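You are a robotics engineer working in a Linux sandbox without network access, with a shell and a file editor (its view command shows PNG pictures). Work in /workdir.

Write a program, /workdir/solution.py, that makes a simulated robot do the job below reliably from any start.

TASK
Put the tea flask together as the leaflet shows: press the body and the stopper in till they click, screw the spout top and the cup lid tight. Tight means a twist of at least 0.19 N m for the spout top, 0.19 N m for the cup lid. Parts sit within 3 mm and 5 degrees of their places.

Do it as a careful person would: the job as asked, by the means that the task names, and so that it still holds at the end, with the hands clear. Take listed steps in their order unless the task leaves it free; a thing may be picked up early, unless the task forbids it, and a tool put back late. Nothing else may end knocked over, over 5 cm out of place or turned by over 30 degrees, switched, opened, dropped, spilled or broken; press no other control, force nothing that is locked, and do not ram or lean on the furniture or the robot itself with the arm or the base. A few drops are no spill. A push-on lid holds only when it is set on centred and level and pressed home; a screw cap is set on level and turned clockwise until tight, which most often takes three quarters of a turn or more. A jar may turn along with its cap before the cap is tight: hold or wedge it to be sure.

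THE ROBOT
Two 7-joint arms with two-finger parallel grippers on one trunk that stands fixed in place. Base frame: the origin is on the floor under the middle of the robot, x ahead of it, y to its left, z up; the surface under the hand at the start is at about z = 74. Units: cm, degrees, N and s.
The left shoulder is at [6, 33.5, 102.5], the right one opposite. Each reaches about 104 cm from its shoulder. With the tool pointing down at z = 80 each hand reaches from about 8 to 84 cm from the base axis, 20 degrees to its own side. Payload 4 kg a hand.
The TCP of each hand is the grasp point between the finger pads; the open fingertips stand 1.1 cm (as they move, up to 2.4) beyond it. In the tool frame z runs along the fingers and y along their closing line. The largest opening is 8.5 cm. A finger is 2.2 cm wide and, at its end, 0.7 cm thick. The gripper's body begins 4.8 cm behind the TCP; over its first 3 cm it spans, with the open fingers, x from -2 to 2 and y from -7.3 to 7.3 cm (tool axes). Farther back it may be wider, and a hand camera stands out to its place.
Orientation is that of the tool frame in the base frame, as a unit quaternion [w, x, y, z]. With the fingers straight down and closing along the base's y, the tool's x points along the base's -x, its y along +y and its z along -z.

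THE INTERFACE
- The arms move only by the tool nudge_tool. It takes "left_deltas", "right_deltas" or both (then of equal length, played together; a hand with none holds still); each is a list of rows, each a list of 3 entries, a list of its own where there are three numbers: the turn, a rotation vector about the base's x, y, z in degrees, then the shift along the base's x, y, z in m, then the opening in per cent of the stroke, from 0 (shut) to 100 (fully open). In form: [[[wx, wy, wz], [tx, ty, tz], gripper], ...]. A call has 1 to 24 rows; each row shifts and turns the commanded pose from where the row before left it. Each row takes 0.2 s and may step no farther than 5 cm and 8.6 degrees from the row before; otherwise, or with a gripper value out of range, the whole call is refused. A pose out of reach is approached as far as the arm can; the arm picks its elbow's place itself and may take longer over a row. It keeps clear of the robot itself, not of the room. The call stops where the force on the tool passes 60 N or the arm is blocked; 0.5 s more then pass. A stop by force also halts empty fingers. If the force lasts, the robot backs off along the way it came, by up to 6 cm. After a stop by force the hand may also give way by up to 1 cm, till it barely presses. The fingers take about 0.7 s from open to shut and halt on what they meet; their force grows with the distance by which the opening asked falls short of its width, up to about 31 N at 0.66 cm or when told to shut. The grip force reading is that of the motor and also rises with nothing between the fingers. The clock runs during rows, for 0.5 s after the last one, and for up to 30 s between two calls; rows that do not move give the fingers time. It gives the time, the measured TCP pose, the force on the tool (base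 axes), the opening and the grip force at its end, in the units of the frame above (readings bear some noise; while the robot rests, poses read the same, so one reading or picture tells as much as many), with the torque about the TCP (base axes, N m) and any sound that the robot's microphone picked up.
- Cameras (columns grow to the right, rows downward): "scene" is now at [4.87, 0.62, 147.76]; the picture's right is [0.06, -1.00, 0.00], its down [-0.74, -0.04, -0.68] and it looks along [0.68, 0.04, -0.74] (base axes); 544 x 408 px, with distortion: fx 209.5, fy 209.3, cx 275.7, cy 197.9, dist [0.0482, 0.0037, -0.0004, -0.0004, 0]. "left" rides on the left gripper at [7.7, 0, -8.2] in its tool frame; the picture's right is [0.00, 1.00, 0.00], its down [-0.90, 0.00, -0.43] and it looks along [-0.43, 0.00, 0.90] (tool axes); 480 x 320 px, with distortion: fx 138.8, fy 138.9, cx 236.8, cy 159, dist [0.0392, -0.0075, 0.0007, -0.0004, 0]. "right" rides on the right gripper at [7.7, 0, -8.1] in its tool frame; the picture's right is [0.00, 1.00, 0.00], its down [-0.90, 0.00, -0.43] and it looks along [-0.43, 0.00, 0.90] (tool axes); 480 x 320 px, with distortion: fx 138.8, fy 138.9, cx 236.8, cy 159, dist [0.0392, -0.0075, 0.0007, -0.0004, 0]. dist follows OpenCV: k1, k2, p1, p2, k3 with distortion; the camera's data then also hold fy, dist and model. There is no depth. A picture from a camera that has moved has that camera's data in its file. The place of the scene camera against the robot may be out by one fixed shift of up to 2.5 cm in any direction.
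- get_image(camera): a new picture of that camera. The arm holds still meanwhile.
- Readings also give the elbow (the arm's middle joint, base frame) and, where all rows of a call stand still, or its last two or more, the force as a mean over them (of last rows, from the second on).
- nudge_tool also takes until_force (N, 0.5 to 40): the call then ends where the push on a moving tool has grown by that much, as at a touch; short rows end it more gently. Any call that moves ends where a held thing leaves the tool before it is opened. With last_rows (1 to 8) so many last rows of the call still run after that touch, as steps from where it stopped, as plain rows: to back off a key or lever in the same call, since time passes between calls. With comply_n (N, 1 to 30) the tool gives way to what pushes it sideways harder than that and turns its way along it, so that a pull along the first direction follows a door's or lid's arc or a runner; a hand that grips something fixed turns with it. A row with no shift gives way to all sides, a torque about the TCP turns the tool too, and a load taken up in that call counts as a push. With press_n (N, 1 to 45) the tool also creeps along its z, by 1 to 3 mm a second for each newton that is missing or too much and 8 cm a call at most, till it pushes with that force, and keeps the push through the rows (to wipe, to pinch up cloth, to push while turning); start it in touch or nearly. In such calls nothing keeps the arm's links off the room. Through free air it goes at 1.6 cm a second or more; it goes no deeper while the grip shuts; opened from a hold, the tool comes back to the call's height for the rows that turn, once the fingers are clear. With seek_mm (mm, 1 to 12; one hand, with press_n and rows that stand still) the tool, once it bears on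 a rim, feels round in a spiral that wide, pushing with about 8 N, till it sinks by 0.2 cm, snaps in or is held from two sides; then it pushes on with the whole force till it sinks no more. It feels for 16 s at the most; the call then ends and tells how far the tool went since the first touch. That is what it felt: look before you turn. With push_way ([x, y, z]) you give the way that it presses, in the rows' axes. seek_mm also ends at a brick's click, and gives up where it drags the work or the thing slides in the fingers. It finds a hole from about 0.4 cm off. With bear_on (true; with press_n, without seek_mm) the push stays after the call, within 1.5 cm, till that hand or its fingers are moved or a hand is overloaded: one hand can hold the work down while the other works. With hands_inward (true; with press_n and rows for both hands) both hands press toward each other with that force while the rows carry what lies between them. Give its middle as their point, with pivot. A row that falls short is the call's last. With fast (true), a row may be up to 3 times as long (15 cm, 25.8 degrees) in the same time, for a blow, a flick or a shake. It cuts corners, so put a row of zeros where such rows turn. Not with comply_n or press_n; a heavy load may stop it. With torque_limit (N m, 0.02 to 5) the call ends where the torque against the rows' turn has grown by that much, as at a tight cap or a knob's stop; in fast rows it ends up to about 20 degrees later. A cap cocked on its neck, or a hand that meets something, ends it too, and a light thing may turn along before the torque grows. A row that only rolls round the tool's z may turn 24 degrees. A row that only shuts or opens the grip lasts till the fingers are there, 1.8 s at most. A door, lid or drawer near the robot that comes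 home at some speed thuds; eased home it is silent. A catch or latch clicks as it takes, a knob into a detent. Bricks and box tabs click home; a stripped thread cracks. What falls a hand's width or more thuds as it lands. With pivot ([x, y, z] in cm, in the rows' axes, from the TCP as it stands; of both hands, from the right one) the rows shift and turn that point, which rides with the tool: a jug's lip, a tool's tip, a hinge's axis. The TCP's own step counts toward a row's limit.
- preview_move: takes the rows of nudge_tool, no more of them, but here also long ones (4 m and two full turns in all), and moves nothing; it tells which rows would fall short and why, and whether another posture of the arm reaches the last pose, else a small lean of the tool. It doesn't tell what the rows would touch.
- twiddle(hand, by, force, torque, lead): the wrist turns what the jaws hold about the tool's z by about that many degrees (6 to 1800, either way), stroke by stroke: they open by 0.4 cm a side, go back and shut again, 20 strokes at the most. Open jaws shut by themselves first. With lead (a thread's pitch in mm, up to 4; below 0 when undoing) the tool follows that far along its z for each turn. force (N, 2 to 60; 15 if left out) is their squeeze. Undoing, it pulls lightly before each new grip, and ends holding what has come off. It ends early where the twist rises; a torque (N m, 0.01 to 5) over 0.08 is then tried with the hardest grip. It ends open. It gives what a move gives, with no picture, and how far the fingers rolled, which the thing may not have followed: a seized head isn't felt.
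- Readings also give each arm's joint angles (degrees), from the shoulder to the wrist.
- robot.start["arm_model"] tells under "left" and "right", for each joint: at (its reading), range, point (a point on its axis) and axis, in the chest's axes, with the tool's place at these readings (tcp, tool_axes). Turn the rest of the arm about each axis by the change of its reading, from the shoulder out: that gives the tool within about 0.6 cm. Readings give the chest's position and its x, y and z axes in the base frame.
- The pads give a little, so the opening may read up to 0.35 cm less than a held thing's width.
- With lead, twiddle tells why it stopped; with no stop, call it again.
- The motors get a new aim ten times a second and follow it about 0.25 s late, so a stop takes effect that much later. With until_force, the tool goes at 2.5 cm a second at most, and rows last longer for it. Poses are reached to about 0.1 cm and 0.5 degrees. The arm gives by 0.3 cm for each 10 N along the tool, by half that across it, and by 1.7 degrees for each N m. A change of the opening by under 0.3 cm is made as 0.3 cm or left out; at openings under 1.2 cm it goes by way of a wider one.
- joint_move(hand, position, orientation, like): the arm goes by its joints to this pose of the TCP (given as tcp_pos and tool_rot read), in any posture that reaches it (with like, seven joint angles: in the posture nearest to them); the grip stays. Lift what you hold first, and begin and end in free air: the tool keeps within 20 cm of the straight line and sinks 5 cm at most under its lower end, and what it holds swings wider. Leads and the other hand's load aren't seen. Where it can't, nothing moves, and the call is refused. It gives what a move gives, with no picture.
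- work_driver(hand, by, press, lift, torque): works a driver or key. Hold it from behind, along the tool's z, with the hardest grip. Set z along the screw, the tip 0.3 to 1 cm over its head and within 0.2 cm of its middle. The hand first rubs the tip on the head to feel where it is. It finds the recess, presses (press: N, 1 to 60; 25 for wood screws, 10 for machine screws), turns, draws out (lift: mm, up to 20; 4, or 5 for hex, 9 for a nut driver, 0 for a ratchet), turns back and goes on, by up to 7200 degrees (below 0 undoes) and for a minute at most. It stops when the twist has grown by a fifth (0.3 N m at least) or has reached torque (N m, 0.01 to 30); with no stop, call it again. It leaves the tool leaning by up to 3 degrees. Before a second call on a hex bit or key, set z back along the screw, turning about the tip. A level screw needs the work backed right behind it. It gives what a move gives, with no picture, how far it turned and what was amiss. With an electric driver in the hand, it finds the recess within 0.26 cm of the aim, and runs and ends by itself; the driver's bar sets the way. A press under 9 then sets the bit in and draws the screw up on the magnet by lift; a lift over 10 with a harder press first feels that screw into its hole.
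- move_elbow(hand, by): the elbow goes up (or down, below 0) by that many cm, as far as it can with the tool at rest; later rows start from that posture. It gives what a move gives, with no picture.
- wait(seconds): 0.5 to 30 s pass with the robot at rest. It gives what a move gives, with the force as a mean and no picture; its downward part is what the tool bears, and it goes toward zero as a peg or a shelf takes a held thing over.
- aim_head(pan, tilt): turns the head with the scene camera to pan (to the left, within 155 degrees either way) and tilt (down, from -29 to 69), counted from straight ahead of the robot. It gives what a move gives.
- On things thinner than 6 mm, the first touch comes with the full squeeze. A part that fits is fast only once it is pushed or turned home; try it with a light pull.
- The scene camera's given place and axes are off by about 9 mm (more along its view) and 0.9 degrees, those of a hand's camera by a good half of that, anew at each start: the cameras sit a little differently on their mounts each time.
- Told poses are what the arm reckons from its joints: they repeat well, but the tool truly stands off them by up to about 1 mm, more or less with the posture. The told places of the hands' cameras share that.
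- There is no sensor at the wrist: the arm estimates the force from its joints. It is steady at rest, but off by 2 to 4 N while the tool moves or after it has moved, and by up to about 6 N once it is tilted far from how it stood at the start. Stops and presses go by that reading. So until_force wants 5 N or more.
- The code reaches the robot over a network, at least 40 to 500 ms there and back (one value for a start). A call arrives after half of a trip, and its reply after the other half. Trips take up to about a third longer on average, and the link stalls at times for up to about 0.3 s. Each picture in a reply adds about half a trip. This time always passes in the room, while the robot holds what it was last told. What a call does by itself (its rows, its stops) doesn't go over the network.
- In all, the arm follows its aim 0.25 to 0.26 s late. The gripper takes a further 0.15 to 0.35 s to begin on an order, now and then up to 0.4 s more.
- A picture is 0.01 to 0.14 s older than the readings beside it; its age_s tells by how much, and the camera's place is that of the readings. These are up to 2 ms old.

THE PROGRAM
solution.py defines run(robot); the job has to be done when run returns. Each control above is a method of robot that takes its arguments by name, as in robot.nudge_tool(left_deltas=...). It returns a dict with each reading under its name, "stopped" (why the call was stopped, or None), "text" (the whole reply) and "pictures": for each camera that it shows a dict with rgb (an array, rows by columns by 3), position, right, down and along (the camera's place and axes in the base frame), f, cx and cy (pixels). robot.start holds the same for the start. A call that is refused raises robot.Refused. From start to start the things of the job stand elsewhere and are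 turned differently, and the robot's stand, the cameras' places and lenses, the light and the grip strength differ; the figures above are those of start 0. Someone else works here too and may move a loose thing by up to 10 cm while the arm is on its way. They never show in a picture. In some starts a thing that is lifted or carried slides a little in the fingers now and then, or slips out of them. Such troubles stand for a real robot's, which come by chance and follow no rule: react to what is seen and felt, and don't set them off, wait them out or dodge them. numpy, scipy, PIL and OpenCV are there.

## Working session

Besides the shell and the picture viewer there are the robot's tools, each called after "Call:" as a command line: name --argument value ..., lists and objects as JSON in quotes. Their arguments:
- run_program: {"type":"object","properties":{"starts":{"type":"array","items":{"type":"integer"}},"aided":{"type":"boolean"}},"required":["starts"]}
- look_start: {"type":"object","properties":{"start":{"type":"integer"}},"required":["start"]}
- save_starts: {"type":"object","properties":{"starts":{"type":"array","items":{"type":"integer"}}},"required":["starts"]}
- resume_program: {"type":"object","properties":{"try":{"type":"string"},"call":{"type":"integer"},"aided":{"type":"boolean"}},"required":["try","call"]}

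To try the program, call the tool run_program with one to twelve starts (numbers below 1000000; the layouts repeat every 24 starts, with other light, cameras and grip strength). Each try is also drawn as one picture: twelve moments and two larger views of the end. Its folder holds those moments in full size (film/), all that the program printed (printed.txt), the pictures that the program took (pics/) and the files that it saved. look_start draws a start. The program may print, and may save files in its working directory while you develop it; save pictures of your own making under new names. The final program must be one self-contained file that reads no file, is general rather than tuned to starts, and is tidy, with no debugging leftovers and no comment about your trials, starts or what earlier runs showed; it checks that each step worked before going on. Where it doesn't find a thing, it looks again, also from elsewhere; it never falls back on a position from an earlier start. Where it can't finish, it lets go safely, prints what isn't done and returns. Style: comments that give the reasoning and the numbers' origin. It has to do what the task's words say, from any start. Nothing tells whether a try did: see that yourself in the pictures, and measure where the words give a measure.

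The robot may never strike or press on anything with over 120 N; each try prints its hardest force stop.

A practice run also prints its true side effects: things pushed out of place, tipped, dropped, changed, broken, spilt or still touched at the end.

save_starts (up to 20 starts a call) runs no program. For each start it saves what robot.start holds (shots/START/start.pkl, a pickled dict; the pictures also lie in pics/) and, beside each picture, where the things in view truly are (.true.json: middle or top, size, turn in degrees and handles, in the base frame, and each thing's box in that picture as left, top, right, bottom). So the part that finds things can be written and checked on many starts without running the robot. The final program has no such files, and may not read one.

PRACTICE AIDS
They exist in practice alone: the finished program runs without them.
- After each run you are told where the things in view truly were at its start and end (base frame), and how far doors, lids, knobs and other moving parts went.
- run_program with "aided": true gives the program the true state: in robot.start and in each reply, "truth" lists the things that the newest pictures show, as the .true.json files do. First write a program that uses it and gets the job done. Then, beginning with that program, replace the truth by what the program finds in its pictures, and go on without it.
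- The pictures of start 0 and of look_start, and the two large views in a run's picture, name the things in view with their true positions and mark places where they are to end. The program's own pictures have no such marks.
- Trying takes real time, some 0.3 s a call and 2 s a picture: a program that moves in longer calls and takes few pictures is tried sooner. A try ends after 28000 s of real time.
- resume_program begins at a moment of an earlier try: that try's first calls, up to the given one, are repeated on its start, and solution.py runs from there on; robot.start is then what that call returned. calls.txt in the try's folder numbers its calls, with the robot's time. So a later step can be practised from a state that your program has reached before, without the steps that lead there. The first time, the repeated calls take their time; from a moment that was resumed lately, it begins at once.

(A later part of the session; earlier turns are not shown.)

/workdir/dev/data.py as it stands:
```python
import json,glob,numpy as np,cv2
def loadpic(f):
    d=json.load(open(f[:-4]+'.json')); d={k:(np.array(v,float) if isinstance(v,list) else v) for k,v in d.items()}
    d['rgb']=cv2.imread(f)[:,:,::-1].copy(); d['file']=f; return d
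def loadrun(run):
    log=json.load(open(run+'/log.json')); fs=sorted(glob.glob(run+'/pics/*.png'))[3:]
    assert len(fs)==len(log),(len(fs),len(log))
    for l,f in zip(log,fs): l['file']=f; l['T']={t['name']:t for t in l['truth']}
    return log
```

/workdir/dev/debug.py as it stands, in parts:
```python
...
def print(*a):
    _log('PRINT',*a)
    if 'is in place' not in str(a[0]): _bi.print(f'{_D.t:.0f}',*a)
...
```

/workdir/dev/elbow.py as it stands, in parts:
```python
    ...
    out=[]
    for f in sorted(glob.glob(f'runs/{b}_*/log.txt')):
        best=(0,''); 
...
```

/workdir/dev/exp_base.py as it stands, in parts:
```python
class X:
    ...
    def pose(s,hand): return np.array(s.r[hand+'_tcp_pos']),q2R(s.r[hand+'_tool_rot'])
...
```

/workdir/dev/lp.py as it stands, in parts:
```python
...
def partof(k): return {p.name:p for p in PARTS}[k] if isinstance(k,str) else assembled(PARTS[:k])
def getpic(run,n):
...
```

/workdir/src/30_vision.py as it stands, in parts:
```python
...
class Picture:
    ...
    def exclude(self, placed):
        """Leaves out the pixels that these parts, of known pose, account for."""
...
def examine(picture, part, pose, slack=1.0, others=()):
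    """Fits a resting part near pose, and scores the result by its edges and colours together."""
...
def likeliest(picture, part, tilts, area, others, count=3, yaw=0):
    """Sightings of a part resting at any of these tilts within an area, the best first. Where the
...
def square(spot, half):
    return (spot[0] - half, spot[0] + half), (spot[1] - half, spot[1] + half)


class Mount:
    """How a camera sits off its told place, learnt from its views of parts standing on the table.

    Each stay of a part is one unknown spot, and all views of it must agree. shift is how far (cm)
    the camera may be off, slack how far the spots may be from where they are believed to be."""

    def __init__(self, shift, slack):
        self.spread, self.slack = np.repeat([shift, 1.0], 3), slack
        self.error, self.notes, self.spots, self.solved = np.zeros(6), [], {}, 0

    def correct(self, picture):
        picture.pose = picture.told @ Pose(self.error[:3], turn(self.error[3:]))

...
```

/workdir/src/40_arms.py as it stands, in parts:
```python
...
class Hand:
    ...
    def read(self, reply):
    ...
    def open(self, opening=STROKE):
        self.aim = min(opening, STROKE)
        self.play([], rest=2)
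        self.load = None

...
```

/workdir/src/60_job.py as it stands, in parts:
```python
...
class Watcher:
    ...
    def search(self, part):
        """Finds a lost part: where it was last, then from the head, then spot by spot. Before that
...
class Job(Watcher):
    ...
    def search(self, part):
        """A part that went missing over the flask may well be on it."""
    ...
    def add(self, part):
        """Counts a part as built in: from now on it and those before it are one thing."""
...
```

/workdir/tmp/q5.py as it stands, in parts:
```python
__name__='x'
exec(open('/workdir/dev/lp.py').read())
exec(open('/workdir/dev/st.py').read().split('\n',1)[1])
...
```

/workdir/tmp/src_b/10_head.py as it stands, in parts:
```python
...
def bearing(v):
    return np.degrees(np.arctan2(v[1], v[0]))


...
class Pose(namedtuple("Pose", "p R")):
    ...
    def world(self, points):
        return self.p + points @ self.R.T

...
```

```bash
cd /workdir; cat runs/038_start3012/log.txt | awk '{c=substr($2,2)+0; if (c>=148 && c<=185) print}' | cut -c1-200; cat src/20_parts.py
```

```text
 369.8 c148    . nudge r 11 {'until_force': 6.0} [51.36, 3.18, 78.23] F [2.7, 2.3, 3.8] w 5.49 q [-12, 86, -62, 68, 7, 60, 102]  
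 371.2 c149    . nudge r 2  [51.37, 3.2, 78.13] F [2.8, 1.5, 2.6] w 7.44 q [-12, 86, -62, 68, 7, 60, 102]  
 371.2 c149   record cup lid [51.  4. 74.] 0 2.0 err[0.1 0.  0. ] tilt0
 373.1 c150    . nudge r 6  [51.43, 3.17, 83.14] F [2.4, 1.5, 1.5] w 7.44 q [-13, 81, -63, 69, 5, 62, 99]  
 374.5 c151    . nudge r 2  [51.44, 3.18, 83.13] F [2.5, 1.7, 1.6] w 8.53 q [-13, 81, -63, 69, 5, 62, 99]  
 374.5 c152   pic 45 right call 152
 374.5 c152     locate cup lid 0.71 D20 err[-0.   -0.06  0.  ] tilt0
 374.5 c152     locate spout top 0.86 D24 err[-0.03  0.04 -0.  ] tilt0
 374.5 c152     locate tea basket 0.62 D25 err[-0.08  0.05  0.05] tilt0
 374.5 c152     locate strainer lid 0.67 D30 err[0.2  0.11 0.02] tilt0
 374.5 c152 PICK boot left [65.46 27.59 77.84] [ 72. -30.  -0.] 2.0
 380.8 c153    . nudge r 24  [22.59, -38.93, 91.09] F [1.7, 2.1, 1.4] w 8.53 q [-12, 18, -1, 123, 6, 68, 7]  
 385.2 c154    . nudge l 19  [65.46, 27.58, 84.27] F [-1.6, 1.4, 0.7] w 8.53 q [-9, 59, -2, 55, -26, 80, -57]  
 385.2 c155   pic 46 scene call 155
 385.2 c156   pic 47 left call 156
 385.2 c156     locate cork sleeve 0.73 D17 err[-0.13 -0.06 -0.  ] tilt0
 385.2 c156     locate boot 0.69 D16 err[-0.18 -0.21 -0.  ] tilt90
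 387.9 c157    . nudge l 4  [65.31, 27.53, 84.25] F [-3.1, 2.5, -0.7] w 8.19 q [-9, 58, -2, 57, -26, 79, -57]  
 391.8 c158    . nudge l 16 {'until_force': 10.0} [65.28, 27.53, 77.8] F [-2.1, 2.8, -0.2] w 8.19 q [-10, 63, -2, 59, -26, 73, -54]  
 392.8 c159    . nudge l 2  [65.43, 27.53, 77.83] F [-2.1, 2.7, -0.7] w 8.19 q [-9, 64, -2, 59, -26, 73, -54]  
 395.0 c160    . nudge l 2  [65.42, 27.54, 77.8] F [-2.1, 2.9, -0.7] w 6.08 q [-10, 64, -2, 59, -26, 73, -54]  
 396.4 c161    . nudge l 4  [65.39, 27.56, 79.85] F [-2.0, 2.1, -0.8] w 6.08 q [-9, 62, -2, 58, -26, 75, -55]  
 396.4 c161 SET [43. -5. 74.] 0 [34. 60.  0.]
 399.6 c162    . nudge l 13  [51.25, 7.19, 84.26] F [-1.3, 0.9, -1.1] w 6.08 q [59, 43, 24, 92, 12, 48, -99]  
 408.2 c163    . nudge l 14 {'until_force': 20.0} [42.33, -5.36, 77.92] F [-2.2, 0.1, -0.1] w 6.08 q [95, 70, 36, 83, 26, 57, -127]  
 410.9 c164    . nudge l 10 {'until_force': 6.0} [42.35, -5.31, 76.18] F [-3.1, 1.1, -0.4] w 6.08 q [95, 72, 36, 82, 26, 56, -128]  
 412.3 c165    . nudge l 2  [42.38, -5.39, 76.19] F [-3.3, 1.7, -0.1] w 8.19 q [95, 72, 36, 82, 26, 56, -128]  
 412.3 c165   record boot [43. -5. 74.] 0 2.0 err[0.1 0.1 0. ] tilt180
 414.2 c166    . nudge l 6  [42.3, -5.37, 81.23] F [-2.9, 0.0, -2.0] w 8.19 q [96, 67, 37, 84, 27, 58, -125]  
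 415.7 c167    . nudge l 2  [42.3, -5.38, 81.22] F [-2.9, 0.0, -2.0] w 8.53 q [96, 67, 37, 84, 27, 58, -125]  
 415.7 c168   pic 48 left call 168
 415.7 c168     locate boot 0.53 D18 err[-0.33 -0.13  0.  ] tilt180
 415.7 c168     locate tea basket 0.58 D24 err[-0.14 -0.11  0.05] tilt0
 415.7 c168     locate cup lid 0.72 D24 err[-0.13 -0.09  0.  ] tilt0
 415.7 c168     locate carry ring 0.79 D27 err[ 0.02 -0.09  0.  ] tilt0
 415.7 c168     locate spout top 0.78 D29 err[-0.15 -0.13 -0.  ] tilt0
 415.7 c168 PICK body left [88.16 36.02 77.48] [12. 35. -0.] 1.8
 423.0 c169    . nudge l 24  [88.22, 36.05, 83.59] F [-3.0, 1.3, 0.8] w 8.53 q [-8, 63, -21, 56, 45, 34, -39]  
 423.0 c170   pic 49 scene call 170
 423.0 c171   pic 50 left call 171
 423.0 c171     locate body 0.72 D18 err[-0.11  0.04 -0.  ] tilt90
 425.6 c172    . nudge l 4  [88.11, 35.93, 83.6] F [-1.4, 1.1, -0.6] w 7.2 q [-8, 63, -21, 56, 45, 34, -39]  
 429.2 c173    . nudge l 15 {'until_force': 10.0} [88.12, 35.93, 77.4] F [-2.3, 1.5, 0.2] w 7.2 q [-6, 67, -17, 57, 46, 28, -43]  
 431.4 c174    . nudge l 2  [88.12, 35.93, 77.45] F [-2.6, 1.4, -0.8] w 5.2 q [-6, 67, -17, 57, 46, 28, -43]  
 432.8 c175    . nudge l 4  [88.13, 35.92, 79.48] F [-1.8, 0.1, -3.2] w 5.2 q [-7, 66, -18, 56, 45, 30, -41]  
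 432.8 c175 SET [69.69 24.94 76.6 ] 90 [78. 35. -0.]
 436.3 c176    . nudge l 14  [70.19, 27.32, 79.23] F [-4.2, 2.7, -1.1] w 5.2 q [28, 64, 17, 58, 22, 65, -108]  
 439.1 c177    . nudge l 11 {'until_force': 6.0} [70.23, 27.36, 77.47] F [-3.2, -0.2, -1.2] w 5.2 q [28, 66, 17, 58, 22, 64, -108]  
 440.6 c178    . nudge l 2  [70.23, 27.36, 77.48] F [-3.2, -0.2, -0.2] w 7.23 q [28, 66, 17, 58, 22, 64, -108]  
 440.6 c178   record body [69.69 24.94 76.6 ] 90 2.0 err[ 0.3 -0.4  0. ] tilt90
 442.6 c179    . nudge l 7  [70.27, 27.24, 83.6] F [-3.2, -0.4, 0.7] w 7.23 q [28, 61, 17, 57, 21, 69, -105]  
 444.0 c180    . nudge l 2  [70.27, 27.23, 83.6] F [-3.3, -0.5, 0.7] w 8.53 q [28, 61, 17, 57, 21, 69, -105]  
 444.0 c181   pic 51 left call 181
 444.0 c181     locate body 0.75 D18 err[-0.12 -0.11  0.  ] tilt90
 444.0 c181     locate cork sleeve 0.65 D25 err[-0.21 -0.07 -0.  ] tilt0
 444.0 c181 PICK body left [70.03 28.68 77.53] [ 78. -30.  -0.] 2.4
 449.6 c182    . nudge l 14  [70.01, 28.69, 83.6] F [-0.8, 2.3, 0.3] w 8.53 q [-14, 67, -16, 42, -14, 83, -69]  
 449.6 c183   pic 52 scene call 183
 449.6 c184   pic 53 left call 184
 449.6 c184     locate body 0.57 D17 err[-0.08 -0.07 -0.  ] tilt90
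 452.2 c185    . nudge l 4  [70.0, 28.69, 83.62] F [0.3, 2.6, -0.2] w 7.23 q [-14, 66, -16, 43, -14, 82, -69]  
# ---------------------------------------------------------------------------------------------
# The parts
# ---------------------------------------------------------------------------------------------

BLUE, CORK, ORANGE, RED, BLACK, STEEL, HOLLOW, PEACH, CREAM, TAN, GROUND = range(11)


class Part:
    """A body of revolution, its origin in the middle of its underside.

    outlines: closed, anticlockwise lists of (radius, height, material of the face that begins
    there). reach: the fingertips come down to that height on it. tilts: the angles of its axis at
    which it can rest on the table. loop: points along anything that sticks out of it."""

    def __init__(self, name, outlines, reach, tilts, loop=np.zeros((0, 3))):
        self.name, self.reach, self.tilts, self.loop = name, reach, tilts, loop
        self.outlines = [np.array(outline, float) for outline in outlines]
        table = np.vstack(self.outlines)
        self.corner, self.material = table[:, :2], table[:, 2].astype(int)
        self.run = np.vstack([np.roll(o, -1, 0) for o in self.outlines])[:, :2] - self.corner
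        self.normal = unit(self.run[:, ::-1] * [1, -1])
        self.previous = np.concatenate([np.roll(rows, 1) for rows in np.split(
            np.arange(len(table)), np.cumsum([len(o) for o in self.outlines])[:-1])])
        self.radius, self.height = self.corner.max(0)
        self.middle = self.height / 2 * UP
        self.hull = np.vstack([loop] + [r * heading(angle) + z * UP for r, z in self.corner
                                        for angle in range(0, 360, 30)])

    def width(self, low, high):
        """Its greatest width between two heights."""
        z0, z1 = self.corner[:, 1], self.corner[:, 1] + self.run[:, 1]
        return 2 * self.corner[(np.maximum(z0, z1) > low) & (np.minimum(z0, z1) < high), 0].max()

    def grip(self, pose, R, along=None):
        """The pose in which a tool with orientation R grips it, and its width there.

        Its axis passes through the pads 1 cm from their tips. Unless told where along it, they go
        as far as they may: from above to its reach, from below to just past its middle."""
        axis = pose.R[:, 2]
        tips = np.array([[-1.1, 0, 1.0], [1.1, 0, 1.0]]) @ R.T
        if axis @ R[:, 2] < 0.1:
            width, deepest = self.width(self.reach, np.inf), self.reach - (tips @ axis).min()
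        else:
            end = min(self.height - 0.15, max(2.5, 0.55 * self.height))
            width, deepest = self.width(0, end), end - (tips @ axis).max()
        centre = pose.p + (along or deepest) * axis
        centre[2] = max(centre[2], TABLE + 0.15 - tips[:, 2].min())
        return Pose(centre - (fingertip(width) - 1.0) * R[:, 2], R), width

    def footprints(self, pose):
        """Rows of (x, y, x, y, radius, top): strips with round ends that cover it from above."""
        inset = min(0.4 * self.radius, self.height / 2)
        ends = pose.world(np.outer([inset, self.height - inset], UP))
        top = pose.world(self.hull)[:, 2].max()
        rows = [[*ends[0, :2], *ends[1, :2], self.radius, top]]
        if len(self.loop):
            rows.append([*ends[0, :2], *pose.world(self.loop.mean(0))[:2], 1.3, top])
        return rows

    def resting(self, where, R):
        """The pose with that orientation in which it rests on the table, its middle over where."""
        offset, tilt = R @ self.middle, np.arccos(np.clip(R[2, 2], -1, 1))
        lowest = (self.corner @ [-np.sin(tilt), np.cos(tilt)]).min()
        return Pose(np.array([where[0] - offset[0], where[1] - offset[1], TABLE - lowest]), R)

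    def cast(self, pose, eye, rays):
        """Distance to the first face that each ray meets (inf if none), and its material."""
        o, d = pose.local(eye), (rays @ pose.R)[:, None, :]
        a, b = self.normal.T
        rest = (self.normal * self.corner).sum(1) - b * o[2]     # a face is a*r + b*z = constant
        qa = a * a * flat(d) ** 2 - (b * d[..., 2]) ** 2
        qb = a * a * (d[..., :2] @ o[:2]) + rest * b * d[..., 2]
        qc = a * a * (o[:2] @ o[:2]) - rest ** 2
        square = np.where(np.abs(a) < 1e-6, 0.0, qb * qb - qa * qc)
        with np.errstate(invalid="ignore", divide="ignore"):
            t = (-qb + np.array([-1, 1])[:, None, None] * np.sqrt(square)) / qa
            hit = o + t[..., None] * d
            dr, dz = flat(hit) - self.corner[:, 0], hit[..., 2] - self.corner[:, 1]
            share = (dr * self.run[:, 0] + dz * self.run[:, 1]) / (self.run ** 2).sum(1)
            good = (t > 0) & (share >= 0) & (share <= 1) & (np.abs(dr * a + dz * b) < 1e-3)
        t = np.where(good, t, np.inf).min(0)
        return t.min(1), self.material[t.argmin(1)]

    def edges(self, pose, eye, spacing):
        """Points, tangents and weights along the lines that show as edges from eye. The points
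        stand a hair off the surface, so that the face they belong to doesn't hide them."""
        o = pose.local(eye)
        toward, rho = np.arctan2(o[1], o[0]), max(flat(o), 1e-6)
        rows = []

        def add(angle, r, z, outward, around, up, weight):
            c, s = np.cos(angle), np.sin(angle)
            rows.append(np.column_stack(np.broadcast_arrays(
                r * c, r * s, z, outward * c - around * s, outward * s + around * c, up, weight)))

        for i, (r, z) in enumerate(self.corner):
            before, after = self.normal[self.previous[i]], self.normal[i]
            if r > 0:
                count = int(np.clip(2 * np.pi * r / spacing, 12, 90))
                angle = toward + (np.arange(count) + 0.5) * 2 * np.pi / count
                front = [n[0] * (rho * np.cos(angle - toward) - r) + n[1] * (o[2] - z) > 0
                         for n in (before, after)]
                materials = {self.material[self.previous[i]], self.material[i]}
                # A contour or a change of material always shows; a sharp crease only by shading.
                # The body's peach fades into its cream without an edge.
                inner = 0.3 if before @ after < 0.5 else 0.0
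                if len(materials) > 1 and materials != {PEACH, CREAM}:
                    inner = 1.0
                weight = np.where(front[0] != front[1], 1.0, inner * front[0])
                off = 0.008 * unit(before + after)
                add(angle, r + off[0], z + off[1], 0, 1, 0, weight * 2 * np.pi * r / count)
            if after[0] > 0.1:
                cos = (r - after[1] * (o[2] - z) / after[0]) / rho
                length = np.linalg.norm(self.run[i])
                count = int(np.ceil(length / spacing))
                spots = self.corner[i] + 0.008 * after + np.outer((np.arange(count) + 0.5) / count,
                                                                   self.run[i])
                outward, up = self.run[i] / length
                for side in (-1, 1) if abs(cos) < 1 else ():
                    add(toward + side * np.arccos(cos), *spots.T, outward, 0, up, length / count)
        rows = np.vstack(rows)
        rows = rows[rows[:, 6] > 0]
        points = pose.world(rows[:, :3])
        seen = self.spares(pose, eye, points)
        return points[seen], rows[seen, 3:6] @ pose.R.T, rows[seen, 6]

    def spares(self, pose, eye, points):
        """Whether each point can be seen past this part."""
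        return self.cast(pose, eye, unit(points - eye))[0] > np.linalg.norm(points - eye, axis=1) - 0.03


# The outlines were measured in close side views of the parts held in the fingers.
BOOT = Part("boot", [[
    (0, 0, BLUE), (2.9, 0, BLUE), (3.1, 0.2, BLUE), (3.1, 1.6, BLUE), (2.8, 1.6, BLUE),
    (2.68, 1.5, BLUE), (2.68, 0.4, BLUE), (0, 0.4, BLUE)]], 0.3, (0, 90, 180))
BODY = Part("body", [[
    (0, 0, PEACH), (2.4, 0, PEACH), (2.6, 0.2, PEACH), (2.6, 5.0, CREAM), (2.6, 9.6, CREAM),
    (2.45, 9.8, CREAM), (2.2, 9.8, STEEL), (2.2, 12.3, STEEL), (2.12, 12.4, STEEL),
    (1.95, 12.4, HOLLOW), (1.95, 0.5, HOLLOW), (0, 0.5, STEEL)]], 7.0, (90, 0, 180))
SLEEVE = Part("cork sleeve", [[
    (2.7, 0, CORK), (2.95, 0, CORK), (2.95, 4.8, CORK), (2.7, 4.8, CORK)]], 3.0, (0, 90))
RING = Part("carry ring", [[
    (2.3, 0, ORANGE), (2.7, 0, ORANGE), (2.7, 0.8, ORANGE), (2.3, 0.8, ORANGE)]], 0.15, (0,),
    loop=np.array([heading(a) * [1.55, 1.15, 0] + [4.1, 0, 0.4] for a in range(-100, 101, 20)]))
BASKET = Part("tea basket", [[
    (0, 0, STEEL), (1.5, 0, STEEL), (1.75, 0.25, STEEL), (1.75, 5.2, STEEL), (2.1, 5.2, STEEL),
    (2.1, 6.1, STEEL), (1.5, 6.1, HOLLOW), (1.5, 0.3, HOLLOW), (0, 0.3, STEEL)]], 5.3, (0, 86, 180))
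LID = Part("strainer lid", [[
    (0, 0, STEEL), (1.4, 0, STEEL), (1.4, 0.6, STEEL), (1.8, 0.6, STEEL), (1.8, 0.88, STEEL),
    (0.58, 0.88, BLACK), (0.58, 2.05, BLACK), (0, 2.05, BLACK)]], 1.1, (0, 136))
SPOUT = Part("spout top", [[
    (2.33, 0, BLACK), (2.73, 0, BLACK), (2.75, 2.8, BLACK), (2.35, 2.8, BLACK), (2.35, 4.85, BLACK),
    (2.2, 5.0, BLACK), (1.18, 5.0, BLACK), (1.18, 5.6, BLACK), (0.8, 5.6, BLACK), (0.8, 4.4, BLACK),
    (2.25, 4.4, BLACK)]], 1.2, (0, 90, 147))
STOPPER = Part("stopper", [[
    (0, 0, RED), (0.68, 0, RED), (0.75, 0.08, RED), (0.75, 0.8, RED), (1.2, 0.8, RED),
    (1.2, 1.9, RED), (1.1, 2.0, RED), (0, 2.0, RED)]], 0.95, (0, 90, 180))
CUP = Part("cup lid", [[
    (2.38, 0, STEEL), (2.68, 0, STEEL), (2.74, 0.13, BLACK), (2.72, 1.2, STEEL), (2.7, 4.68, STEEL),
    (2.53, 4.8, TAN), (0, 4.8, TAN), (0, 4.5, HOLLOW), (2.38, 4.5, HOLLOW)]], 2.2, (0, 90, 180))
PARTS = (BOOT, BODY, SLEEVE, RING, BASKET, LID, SPOUT, STOPPER, CUP)      # the leaflet's order

# Heights over the table of a part's underside, which follow from the outlines. mouth: there it
# begins to fit closely on its host. stop: the hand lowers it that far. seat: there it ends.
# The caps stop on their threads, two turns of 0.35 cm above their seats. The sleeve stops where the
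# palm nears the neck, and slides the rest of the way.
Joint = namedtuple("Joint", "host mouth stop seat")
JOINTS = {BOOT: Joint(None, 0.0, 0.0, 0.0), BODY: Joint(BOOT, 1.6, 0.4, 0.4),
          SLEEVE: Joint(BODY, 10.2, 4.6, 1.6), RING: Joint(BODY, 12.8, 10.2, 10.2),
          BASKET: Joint(BODY, 12.8, 7.6, 7.6), LID: Joint(BASKET, 13.7, 13.1, 13.1),
          SPOUT: Joint(BODY, 13.7, 11.8, 11.1), STOPPER: Joint(SPOUT, 16.7, 15.9, 15.9),
          CUP: Joint(SPOUT, 16.1, 14.65, 13.9)}
PRESSED, SCREWED = (BODY, STOPPER), (SPOUT, CUP)


def assembled(parts):
    """These parts in their seats, as one part; it can be gripped like the body."""
    outlines = [part.outlines[0] + [0, JOINTS[part].seat, 0] for part in parts]
    return Part("flask", outlines, JOINTS[BODY].seat + BODY.reach, (0, 93))


# ---------------------------------------------------------------------------------------------
# The hand's shape
# ---------------------------------------------------------------------------------------------

def fingertip(opening):
    """How far the tips stand beyond the TCP: 1.1 when open, 2.4 when shut, on a 5.75 cm link."""
    return np.sqrt(5.75 ** 2 - (opening / 2 - 0.55) ** 2) - 3.3


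def hand_boxes(opening):
    """The hand as boxes (low corner, high corner) in the tool frame, the two pads first; from the
    robot's description and from pictures of one hand taken by the other."""
    h, tip = opening / 2, fingertip(opening)
    finger = [[(-1.1, h, tip - 3.8), (1.1, h + 0.7, tip)],
              [(-0.8, h + 0.7, tip - 3.8), (0.8, h + 1.4, tip - 0.6)],
              [(-1.9, h - 0.1, tip - 5.6), (1.9, h + 3.1, tip - 3.7)],
              [(-1.9, min(h, 2.0), -9.0), (1.9, 6.1 + 0.28 * h, tip - 5.6)]]
    boxes = []
    for low, high in finger:
        boxes += [[low, high], [(low[0], -high[1], low[2]), (high[0], -low[1], high[2])]]
    return np.array(boxes + [[(-2.0, -4.2, -10.0), (2.0, 4.2, -4.7)],        # palm
                             [(-5.4, -1.6, -11.7), (-2.8, 1.6, -7.9)],       # box on its back
                             [(-3.9, -3.9, -33.0), (3.9, 3.9, -9.9)],        # wrist
                             [(3.5, -4.7, -16.0), (8.0, 4.7, -13.4)],        # the wrist's own visor
                             [(6.1, -1.4, -11.2), (9.3, 1.4, -8.0)]])        # camera


@lru_cache(maxsize=None)
def hand_points(opening, first_box=0):
    """Points at most 2 cm apart on the surface of the hand's boxes, from the given box on."""
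    clouds = []
    for low, high in hand_boxes(opening)[first_box:]:
        ticks = [np.linspace(a, b, int(np.ceil((b - a) / 2)) + 1) for a, b in zip(low, high)]
        cloud = np.stack(np.meshgrid(*ticks), -1).reshape(-1, 3)
        clouds.append(cloud[((cloud == low) | (cloud == high)).any(1)])
    return np.vstack(clouds)
```

```bash
cd /workdir; grep -n 'boot' runs/038_start3012/log.txt | cut -c1-170 | head -50; sed -n '/^def examine/,/^class Leaflet/p' src/30_vision.py
```

```text
7:  18.4 c6   record boot [68.42  8.3  74.  ] 0 5.0 err[-1.28  0.8  -0.  ] tilt0
21:  31.9 c8     locate boot 0.63 D31 err[-0.03  0.68 -0.  ] tilt0
41:  49.0 c16     locate boot 0.83 D25 err[-0.08 -0.09 -0.  ] tilt0
53:  63.3 c21     locate boot 0.79 D25 err[ 0.33 -0.45 -0.  ] tilt0
62:  71.8 c25     locate boot 0.81 D20 err[-0.02 -0.11 -0.  ] tilt0
78:  85.1 c31     locate boot 0.59 D29 err[-0.12  0.03 -0.  ] tilt0
85:  95.8 c34     locate boot 0.86 D29 err[-0.02 -0.01 -0.  ] tilt0
120: 141.4 c52 PICK boot left [69.77  7.91 76.46] [ 78. -30.  -0.] 1.4
125: 152.4 c56     locate boot 0.71 D15 err[-0.04  0.04 -0.  ] tilt0
135: 172.7 c64   record boot [65.23 27.27 77.1 ] 90 2.0 err[-0.2  0.1  0. ] tilt90
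139: 175.8 c67     locate boot 0.86 D18 err[-0.15 -0.22 -0.  ] tilt90
140: 175.8 c67 PRINT LAID boot [65.2 27.3 77.1] -107
196: 261.6 c103   SUSPECTS {'strict': True} ['boot', 'stopper', 'cork sleeve', 'strainer lid', 'body']
199: 266.8 c105     locate boot 0.72 D22 err[-0.15 -0.02 -0.  ] tilt90
250: 340.3 c137     locate boot 0.59 D22 err[-0.16 -0.12 -0.  ] tilt90
275: 374.5 c152 PICK boot left [65.46 27.59 77.84] [ 72. -30.  -0.] 2.0
281: 385.2 c156     locate boot 0.69 D16 err[-0.18 -0.21 -0.  ] tilt90
292: 412.3 c165   record boot [43. -5. 74.] 0 2.0 err[0.1 0.1 0. ] tilt180
296: 415.7 c168     locate boot 0.53 D18 err[-0.33 -0.13  0.  ] tilt180
340: 474.4 c196 PRINT the boot is in place
347: 484.2 c200 PRINT stopped: test over; tilts {'boot': 180}; not done: body, cork sleeve, carry ring, tea basket, strainer lid, spout top, stopper, cup lid
def examine(picture, part, pose, slack=1.0, others=()):
    """Fits a resting part near pose, and scores the result by its edges and colours together."""
    swing = (0, 0, 10) if pose.lying else (0, 0, 0)
    reach = np.clip(slack / picture.pixel_size(pose.p), 3, 8)
    fit = fit_edges(picture, part, pose, (slack, slack, 0), swing, others, reach)
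    if part is RING:
        fit = fit._replace(pose=turned_to_loop(picture, fit.pose))
    return Sighting(likeness(picture, part, fit) * np.sqrt(ramp(fit.share, 0.2, 0.6)), fit)


def likeness(picture, part, fit, ground=0.75):
    return np.sqrt(fit.match * colour_scores(picture, part, fit.pose, np.zeros((1, 3)), ground)[0])


def turned_to_loop(picture, pose):
    """The ring's pose, turned about its axis to where its loop shows; as it was if none does."""
    turns = [pose.R @ leaning(angle) for angle in range(0, 360, 3)]
    row, col, usable = picture.lookup(np.array([Pose(pose.p, R).world(RING.loop) for R in turns]))
    score = (picture.fitness[[ORANGE, CORK, RED]][:, row, col].max(0) * usable).mean(1)
    score = sum(np.roll(score, k) for k in range(-2, 3)) / 5
    return Pose(pose.p, turns[score.argmax()]) if score.max() > 0.2 else pose


class Leaflet:
```

```bash
cd /workdir; cat dev/replay.py; cat dev/lp.py; cat dev/ed.py; cat dev/mc.sh; sed -n '/^def scan/,/^def examine/p' src/30_vision.py; sed -n '/^def likeliest/,/^def /p' src/30_vision.py; nproc
```

```text
"""replay.py run npics : feeds a run's recorded pictures to the code in src (or, with 'old', the run's own solution.py)"""
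import sys,glob,pickle,numpy as np,json
sys.path.insert(0,'/workdir/dev')
from data import loadpic
run_dir,npics=sys.argv[1],int(sys.argv[2])
src=open(run_dir+'/solution.py').read().split('# ===== DEVELOPMENT ONLY')[0] if 'old' in sys.argv else ''.join(open(f).read() for f in sorted(glob.glob('/workdir/src/*.py')))
exec(compile(src+open('/workdir/dev/debug.py').read(),'sol','exec'))
CAM=Pose(np.array([7.7,0,-8.15]),np.column_stack([[0,1,0],[-.9028,0,-.43],[-.43,0,.9028]]))
class Stop(BaseException): pass
class FR:
    Refused=KeyError
    def __init__(s):
        s.start=pickle.load(open(sorted(glob.glob('/workdir/shots/*/start.pkl'))[0],'rb')); s.fs=sorted(glob.glob(run_dir+'/pics/*.png'))[3:]
        s.P={h:Pose(np.array([50.,20*g,98]),pointing(0)) for h,g in (('left',1),('right',-1))}; s.w=dict(left=8.5,right=8.5); s.n=0
    def rep(s):
        d=dict(text='',stopped=None,t=0)
        for h,P in s.P.items():
            x,y,z,w=Rotation.from_matrix(P.R).as_quat(); g=1 if h=='left' else -1
            d.update({h+'_tcp_pos':P.p.round(2).tolist(),h+'_tool_rot':[w,x,y,z],h+'_grip_width':s.w[h],h+'_elbow':[(P.p[0]+6)/2,(P.p[1]+g*33.5)/2,140],h+'_force':[0,0,0],h+'_joint angles':[0,0,0,0,0,0,-g*wrap(bearing(P.R[:,1])+90-bearing(P.p-[6,33.5*g,0]))]})
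        return d
    def joint_move(s,hand,position,orientation,like):
        w,x,y,z=orientation; s.P[hand]=Pose(np.array(position),Rotation.from_quat([x,y,z,w]).as_matrix()); return s.rep()
    def aim_head(s,**k): return s.rep()
    def nudge_tool(s,**k):
        for h in s.P:
            for r,t,g in k.get(h+'_deltas',[]):
                s.P[h]=Pose(s.P[h].p+100*np.array(t),turn(np.array(r,float))@s.P[h].R); s.w[h]=g*8.5/100 if g else W.get('w',0)
        return s.rep()
    def get_image(s,camera):
        s.n+=1
        if s.n>len(s.fs): raise Stop()
        f=s.fs[s.n-1]
        if s.n>npics: raise Stop()
        if camera not in f.split('/')[-1]: _log('WRONG CAMERA',f); raise Stop()
        shot=loadpic(f)
        if camera!='scene':
            t=Picture(camera,shot,[]).told@CAM.inverse()
            if np.linalg.norm(t.p-s.P[camera].p)>0.5: _log('   off',t.p,s.P[camera].p)
        d=s.rep(); d['pictures']={camera:shot}; return d
W={}
_c=Hand.close
def close(s,w): W['w']=w; return _c(s,w)
Hand.close=close
try: _run(_R(FR()))
except Stop: pass
_bi.print('\n'.join(l for l in _D.lines if 'moves' in sys.argv or '   . ' not in l))
exec(open('/workdir/dev/vt.py').read())
from data import loadpic
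def partof(k): return {p.name:p for p in PARTS}[k] if isinstance(k,str) else assembled(PARTS[:k])
def getpic(run,n):
    D=pickle.load(open(run+'/pics.pkl','rb')); d=[x for x in D if x['n']==n][0]
    fs=sorted(glob.glob(run+'/pics/*.png'))[3:]
    if len(fs)>len(D): fs=fs[len(fs)-len(D):]
    pic=Picture(d['cam'],loadpic(fs[n-1]),[(Pose(*f),b) for f,b in d['boxes']]); corr(pic,d['error']); pic.file=fs[n-1]
    lf=None
    if d['leaflet']: lf=Leaflet(d['leaflet'][0],bearing(d['leaflet'][1][:,0]))
    pic.survey_table(lf,0.3); d['P']={partof(k):Pose(*v) for k,v in d['poses'].items()}
    return pic,d
def draw(run,n,scale=2):
    pic,d=getpic(run,n); im=cv2.resize((255*(pic.rgb/255)**0.8).astype(np.uint8),None,fx=scale,fy=scale,interpolation=cv2.INTER_CUBIC)
    items=[(P,q,(0,255,0),pic.pose) for P,q in d['P'].items() if not any(f[1]==(P.name if P in PARTS else len(P.outlines)) for f in d['fits'])]
    best={}
    for who,k,p0,p1,m,s,cp in d['fits']:
        if k not in best or m>best[k][0]+0.02: best[k]=(m,p1,cp)
    items+=[(partof(k),Pose(*p1),[(255,0,255),(255,255,0),(0,255,255)][i%3],Pose(*cp)) for i,(k,(m,p1,cp)) in enumerate(best.items())]
    for P,q,col,cp in items:
        pic.pose=cp
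        for u in visible_edges(pic,P,q,[(A,a) for A,a,_,_ in items if A is not P and A in PARTS])[1]: cv2.circle(im,tuple(int(x) for x in (16*((u+.5)*scale-.5))),10,col,-1,cv2.LINE_AA,4)
    return im
if __name__=='__main__':
    # lp.py cols scale run:n[@x0,y0,x1,y1] ...
    ims=[]; sc=float(sys.argv[2])
    for a in sys.argv[3:]:
        crop=None
        if '@' in a: a,c=a.split('@'); crop=[int(int(x)*sc) for x in c.split(',')]
        r,n=a.split(':'); im=draw(glob.glob(f'runs/{r}')[0],int(n),sc)
        if crop: im=im[crop[1]:crop[3],crop[0]:crop[2]].copy()
        ims.append(label(im,a))
    H=max(i.shape[0] for i in ims); W=max(i.shape[1] for i in ims)
    sheet([np.pad(i,((0,H-i.shape[0]),(0,W-i.shape[1]),(0,0))) for i in ims],int(sys.argv[1]))
def sub(f,*pairs):
    f='/workdir/src/'+f+'.py' if '/' not in f else f
    s=open(f).read()
    for a,b in zip(pairs[::2],pairs[1::2]):
        assert s.count(a)==1,(f,s.count(a),a[:70])
        s=s.replace(a,b)
    open(f,'w').write(s)
def between(f,a,b,new):
    f='/workdir/src/'+f+'.py' if '/' not in f else f
    s=open(f).read(); assert s.count(a)==1,(f,s.count(a),a)
    i=s.index(a); j=s.index(b,i+1) if b else len(s)
    open(f,'w').write(s[:i]+new+s[j:])
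#!/bin/bash
# mc.sh first last mode
cd /workdir; export OMP_NUM_THREADS=1 OPENBLAS_NUM_THREADS=1
python3 dev/mc.py $1 $2 2 $3 > tmp/mc0.txt 2>&1 &
python3 dev/mc.py $(($1+1)) $2 2 $3 > tmp/mc1.txt 2>&1
wait; cat tmp/mc0.txt tmp/mc1.txt | sort -n > tmp/mc_$3.txt
echo "mode $3: $(grep -c ' ok ' tmp/mc_$3.txt) ok, $(grep -c FAIL tmp/mc_$3.txt) failed, $(grep -c '!' tmp/mc_$3.txt) with mishaps"
def scan(picture, part, orientations, area, count):
    """The few likeliest resting poses of a part within an area of the table, by colours and edges."""
    (x0, x1), (y0, y1) = area
    centre = np.array([(x0 + x1) / 2, (y0 + y1) / 2, TABLE])
    step = np.clip(1.2 * picture.pixel_size(centre), 0.35, 0.6) * (1.5 if part is BODY else 1)
    spots = grid(np.arange(x0, x1, step), np.arange(y0, y1, step))
    # Only spots with something other than table at the part's middle are worth scoring.
    row, col, usable = picture.lookup(spots + min(part.height / 2, part.radius) * UP)
    marked = cv2.blur(picture.fitness[list(set(part.material) - {CREAM})].max(0), (2, 2))
    span = 2 * int(np.ceil(part.radius / picture.pixel_size(centre))) + 1
    spots = spots[usable & (cv2.dilate(marked, np.ones((span, span), np.uint8))[row, col] > 0.55)]
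    # A part looks much the same within a tile a third as wide as it is far away.
    tile = np.linalg.norm(centre - picture.pose.p) / 3
    tiles = np.unique(np.floor(spots[:, :2] / tile), axis=0, return_inverse=True)[1].ravel()
    scores = np.zeros((len(spots), len(orientations)))
    for t in set(tiles):
        mine = spots[tiles == t]
        for k, R in enumerate(orientations):
            pose, shifts = part.resting(mine.mean(0), R), mine - mine.mean(0)
            scores[tiles == t, k] = np.sqrt(colour_scores(picture, part, pose, shifts)
                                            * edge_scores(picture, part, pose, shifts))
    best, poses = scores.max(1), []
    while len(poses) < count and len(best) and best.max() > 0.2:
        i = best.argmax()
        poses.append(part.resting(spots[i], orientations[scores[i].argmax()]))
        best[flat(spots - spots[i]) < part.radius / 2] = 0
    return poses


Sighting = namedtuple("Sighting", "score fit")


def examine(picture, part, pose, slack=1.0, others=()):
def likeliest(picture, part, tilts, area, others, count=3, yaw=0):
    """Sightings of a part resting at any of these tilts within an area, the best first. Where the
    picture doesn't tell which way it is turned, it is given the yaw."""
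    picture.exclude(others)
    sightings = []
    for tilt in tilts:
        orientations = [leaning(yaw + angle, tilt) for angle in (range(0, 360, 15) if tilt % 180 else [0])]
        for pose in scan(picture, part, orientations, area, count):
            score, fit = examine(picture, part, pose, others=others)
            # Seen from below most parts have few edges, which are easily matched by chance.
            sightings.append(Sighting(score * (0.88 if tilt > 120 else 1), fit))
    return sorted(sightings, key=lambda sighting: -sighting.score)


def square(spot, half):
2
```

```bash
cd /workdir; cat dev/vt.py | head -30; ls -d runs/*/pics.pkl | wc -l; cat > dev/tiltcheck.py <<'E'
import sys,re
args=sys.argv[1:]; sys.argv=sys.argv[:1]; __name__='x'
exec(open('/workdir/dev/lp.py').read())
for run in sorted(sum([glob.glob(f'runs/{b}_*') for b in args],[])):
    try: L=open(run+'/log.txt').read().split('\n')
    except Exception: continue
    want=None
    for l in L:
        if ' SET ' in l: want='set'
        m=re.search(r'record (.*?) \[',l)
        if m and want=='set': want=m[1]
        m=re.search(r'pic (\d+) (left|right)',l)
        if m and want not in (None,'set'):
            name,want=want,None
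            if name in('flask','carry ring'): continue
            pic,d=getpic(run,int(m[1])); part=partof(name); pose=d['P'][part]; others=[(p,q) for p,q in d['P'].items() if p is not part]
            area=square(pose.world(part.middle),3.5)
            pic.exclude(others); e=examine(pic,part,pose,others=others).score
            sc={t:max([s.score for s in likeliest(pic,part,[t],area,others,yaw=bearing(pose.R[:,0]))]+[0]) for t in part.tilts}
            tr=d['truth'].get(name,{}).get('tilt')
            near=min(part.tilts,key=lambda t:abs(t-pose.tilt))
            mine=max(e,sc[near]); oth=max(v for t,v in sc.items() if t!=near)
            print(run[5:],m[1],name.replace(' ','_'),'believed',round(pose.tilt),'true',tr,f'exp {e:.2f} same {sc[near]:.2f} other {oth:.2f} margin {mine-oth:.2f}',flush=True)
E
export OMP_NUM_THREADS=1 OPENBLAS_NUM_THREADS=1
(timeout 550 python3 dev/tiltcheck.py 038 > tmp/tc0.txt 2>&1 &  timeout 550 python3 dev/tiltcheck.py 037 > tmp/tc1.txt 2>&1; wait); cat tmp/tc0.txt tmp/tc1.txt | wc -l;  cat tmp/tc0.txt tmp/tc1.txt | sort -k15 -n | head -30
```

```text
import sys,glob,json,numpy as np,cv2
sys.path.insert(0,'/workdir/dev')
src=''.join(open(f).read() for f in sorted(glob.glob('/workdir/src/*.py')))
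exec(compile(src,'sol','exec'))
from data import loadpic,loadrun
NM={'flask boot':BOOT,'flask body':BODY,'cork sleeve':SLEEVE,'carry ring':RING,'tea basket':BASKET,'strainer lid':LID,'spout top':SPOUT,'stopper':STOPPER,'cup lid':CUP}
def q2R(q): return Rotation.from_quat([q[1],q[2],q[3],q[0]]).as_matrix()
def truepose(t):
    P=NM[t['name']]; c=np.array(t['centre'])
    R=leaning(t['yaw'],t['tilt'])
    if P is RING: c=c-1.55*heading(t['yaw'])
    return Pose(c-R@P.middle,R)
CAM=Pose(np.array([7.7,0,-8.15]),np.column_stack([[0,1,0],[-.9028,0,-.43],[-.43,0,.9028]]))
def overlay(pic,items,scale=6,size=None,others=()):
    part,pose=items[0][:2]
    c=pic.project(pose.world(part.middle)); s=size or int(max(14,1.25*np.linalg.norm(part.hull-part.middle,axis=1).max()/pic.pixel_size(pose.world(part.middle))))
    k=300/(2*s)
    M=np.array([[k,0,-k*(c[0]-s)],[0,k,-k*(c[1]-s)]])
    im=cv2.warpAffine(pic.rgb,M,(300,300),flags=cv2.INTER_CUBIC).clip(0,255); im=(255*(im/255)**0.8).astype(np.uint8)
    for it,col in zip(items,[(0,255,0),(255,0,255),(255,255,0)]):
        pts,uv,n,w,sh=visible_edges(pic,it[0],it[1],others)
        for u in uv: cv2.circle(im,tuple(int(x) for x in (16*(M@[*u,1]))),12,col,-1,cv2.LINE_AA,4)
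    return im
def sheet(ims,cols,out='/workdir/tmp/a.png'):
    while len(ims)%cols: ims.append(np.zeros_like(ims[0]))
    cv2.imwrite(out,np.vstack([np.hstack(ims[i:i+cols]) for i in range(0,len(ims),cols)])[:,:,::-1])
def label(im,t):
    cv2.putText(im,t,(3,14),0,0.5,(0,0,0),3); cv2.putText(im,t,(3,14),0,0.5,(255,255,0),1); return im
def boxes_from(l,own):
    out=[]
87
224
038_start3012 48 boot believed 0 true 180 exp 0.53 same 0.53 other 0.64 margin -0.11
037_start3023 48 cork_sleeve believed 90 true 90 exp 0.00 same 0.00 other 0.00 margin 0.00
038_start3005 33 tea_basket believed 0 true 0 exp 0.44 same 0.44 other 0.42 margin 0.03
037_start3004 48 boot believed 0 true 0 exp 0.72 same 0.72 other 0.68 margin 0.04
037_start3020 28 stopper believed 0 true 0 exp 0.70 same 0.71 other 0.66 margin 0.04
037_start3023 29 stopper believed 0 true 0 exp 0.75 same 0.75 other 0.71 margin 0.04
037_start3007 43 boot believed 0 true 0 exp 0.77 same 0.77 other 0.72 margin 0.05
038_start3019 46 boot believed 0 true 0 exp 0.74 same 0.74 other 0.69 margin 0.05
037_start3005 52 boot believed 0 true 0 exp 0.73 same 0.73 other 0.66 margin 0.07
037_start3007 21 tea_basket believed 90 true 86 exp 0.46 same 0.49 other 0.42 margin 0.07
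037_start3020 46 boot believed 0 true 0 exp 0.67 same 0.67 other 0.60 margin 0.07
038_start3005 60 boot believed 0 true 0 exp 0.75 same 0.75 other 0.68 margin 0.07
037_start3005 36 stopper believed 90 true 90 exp 0.72 same 0.72 other 0.64 margin 0.08
038_start3016 57 boot believed 0 true 0 exp 0.74 same 0.74 other 0.66 margin 0.08
037_start3000 44 boot believed 0 true 0 exp 0.86 same 0.86 other 0.77 margin 0.09
037_start3009 45 boot believed 0 true 0 exp 0.83 same 0.83 other 0.74 margin 0.09
037_start3023 55 boot believed 0 true 0 exp 0.86 same 0.86 other 0.77 margin 0.09
037_start3000 35 strainer_lid believed 0 true 0 exp 0.64 same 0.60 other 0.54 margin 0.10
037_start3002 39 boot believed 0 true 0 exp 0.81 same 0.81 other 0.71 margin 0.10
037_start3013 43 boot believed 0 true 0 exp 0.72 same 0.72 other 0.63 margin 0.10
037_start3021 47 stopper believed 0 true 0 exp 0.80 same 0.80 other 0.70 margin 0.10
038_start3002 40 boot believed 0 true 0 exp 0.80 same 0.80 other 0.70 margin 0.10
038_start3015 44 boot believed 0 true 0 exp 0.83 same 0.83 other 0.73 margin 0.10
037_start3002 27 stopper believed 0 true 0 exp 0.76 same 0.76 other 0.65 margin 0.11
037_start3018 18 spout_top believed 90 true 101 exp 0.34 same 0.50 other 0.40 margin 0.11
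038_start3000 45 boot believed 0 true 0 exp 0.87 same 0.87 other 0.76 margin 0.11
038_start3008 48 boot believed 0 true 0 exp 0.85 same 0.85 other 0.74 margin 0.11
037_start3009 30 stopper believed 0 true 0 exp 0.82 same 0.82 other 0.70 margin 0.12
037_start3018 27 stopper believed 0 true 0 exp 0.79 same 0.79 other 0.67 margin 0.12
037_start3018 42 boot believed 0 true 0 exp 0.84 same 0.84 other 0.72 margin 0.12
```

```bash
cd /workdir; cat > dev/posture.py <<'E'
import re,glob,sys,numpy as np
for b in sys.argv[1:]:
    rows=[]
    for f in sorted(glob.glob(f'runs/{b}_*/log.txt')):
        last={}; n=0; out=[]; flip=set(); station=False
        for l in open(f):
            m=re.search(r'\. \w+ ([lr]) .* q \[(.*?)\]',l)
            if m:
                q=eval(m[2]); last[m[1]]=q
                if q[5]<0 and m[1]=='l': flip.add('l')
            m=re.search(r' (PICK|SET) ',l)
            if m and 'l' in last and m[1]=='PICK': out.append(last['l'][2])
        rows.append((f[5:-8],[o for o in out if abs(o)>28],flip))
    print(b,' | '.join(f"{r[0][9:]} {r[1] or ''}{'FLIP' if r[2] else ''}" for r in rows))
E
python3 dev/posture.py $(ls -d runs/*/log.txt | cut -c6-8 | sort -u | tail -12); python3 - <<'E'
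import pickle,glob
s=pickle.load(open(sorted(glob.glob('/workdir/shots/*/start.pkl'))[0],'rb'))
print(s['arm_model']['left']['range'])
E
```

```text
016 2  | 7 [46, 83, 84, 87, 87, 87, 86, 87, 86, 87, 87, 87, 89, 84, 84, 85, 83, 85, 85, 85, 84]
019 2  | 4 [30, 30, 63, -30] | 5  | 7 
023 0 [52, 39, -32] | 12  | 15 [29] | 16 [-32, 51] | 19 [30, -31] | 21 [-33] | 22 [-34] | 23 [-30] | 3 [-53, -38] | 4  | 6 [-32] | 8 [38]
024 24 [43, -30] | 25 [-32] | 27 [-48, -36] | 30 [69, -33] | 32 [30, -30] | 33 [-31] | 35 [-30] | 36 [40, -32] | 40 [-34] | 44  | 45 [-32] | 47 [-30, -37]
025 26 [-30] | 28 [-30] | 29 [-33] | 34 [-32] | 37 [-32] | 38 [49, -33] | 39 [29, -32] | 41 [-29] | 42  | 43 [30, -32] | 46 [-33] | 55 [33, -29]
027 1008 [42] | 1012  | 1018 [-33]
033 2022 [69, -31] | 2026 [-32] | 2034 [-30] | 2046 [69, -34] | 2049 [-34, -29] | 2053 [58, -32] | 2057 [-30] | 2061 [-35] | 2077  | 2086 [46, -33] | 2088 [76, 52] | 2094 [-33]
034 2001 [-34] | 2003  | 2004  | 2007  | 2009  | 2011  | 2016 [36] | 2019 [-29, 35]
037 3000 [69, 62] | 3002 [55, 36]FLIP | 3004 [60, -38, 55, 39] | 3005 [34, -40, -31, 32, 32] | 3007 [47, 59] | 3009 [37, 35, 63, -48] | 3013 [65, 79] | 3015 [61] | 3018 [64, 73] | 3020 [72, 74] | 3021  | 3023 [69, 51]
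038 3000 [69, 29, 84, -41] | 3001  | 3002 [54, -59, -78, -76, 57] | 3003 [67, -29, 36] | 3005 [34, 46] | 3008 [-45, 33, 57, 67] | 3012 [52, 37] | 3015 [60, 29, 57] | 3016 [51, 66] | 3019 [57, 36]FLIP
[[-175.0, 175.0], [-126.0, 126.0], [-175.0, 175.0], [2.0, 145.0], [-175.0, 175.0], [-117.0, 117.0], [-175.0, 175.0]]
```

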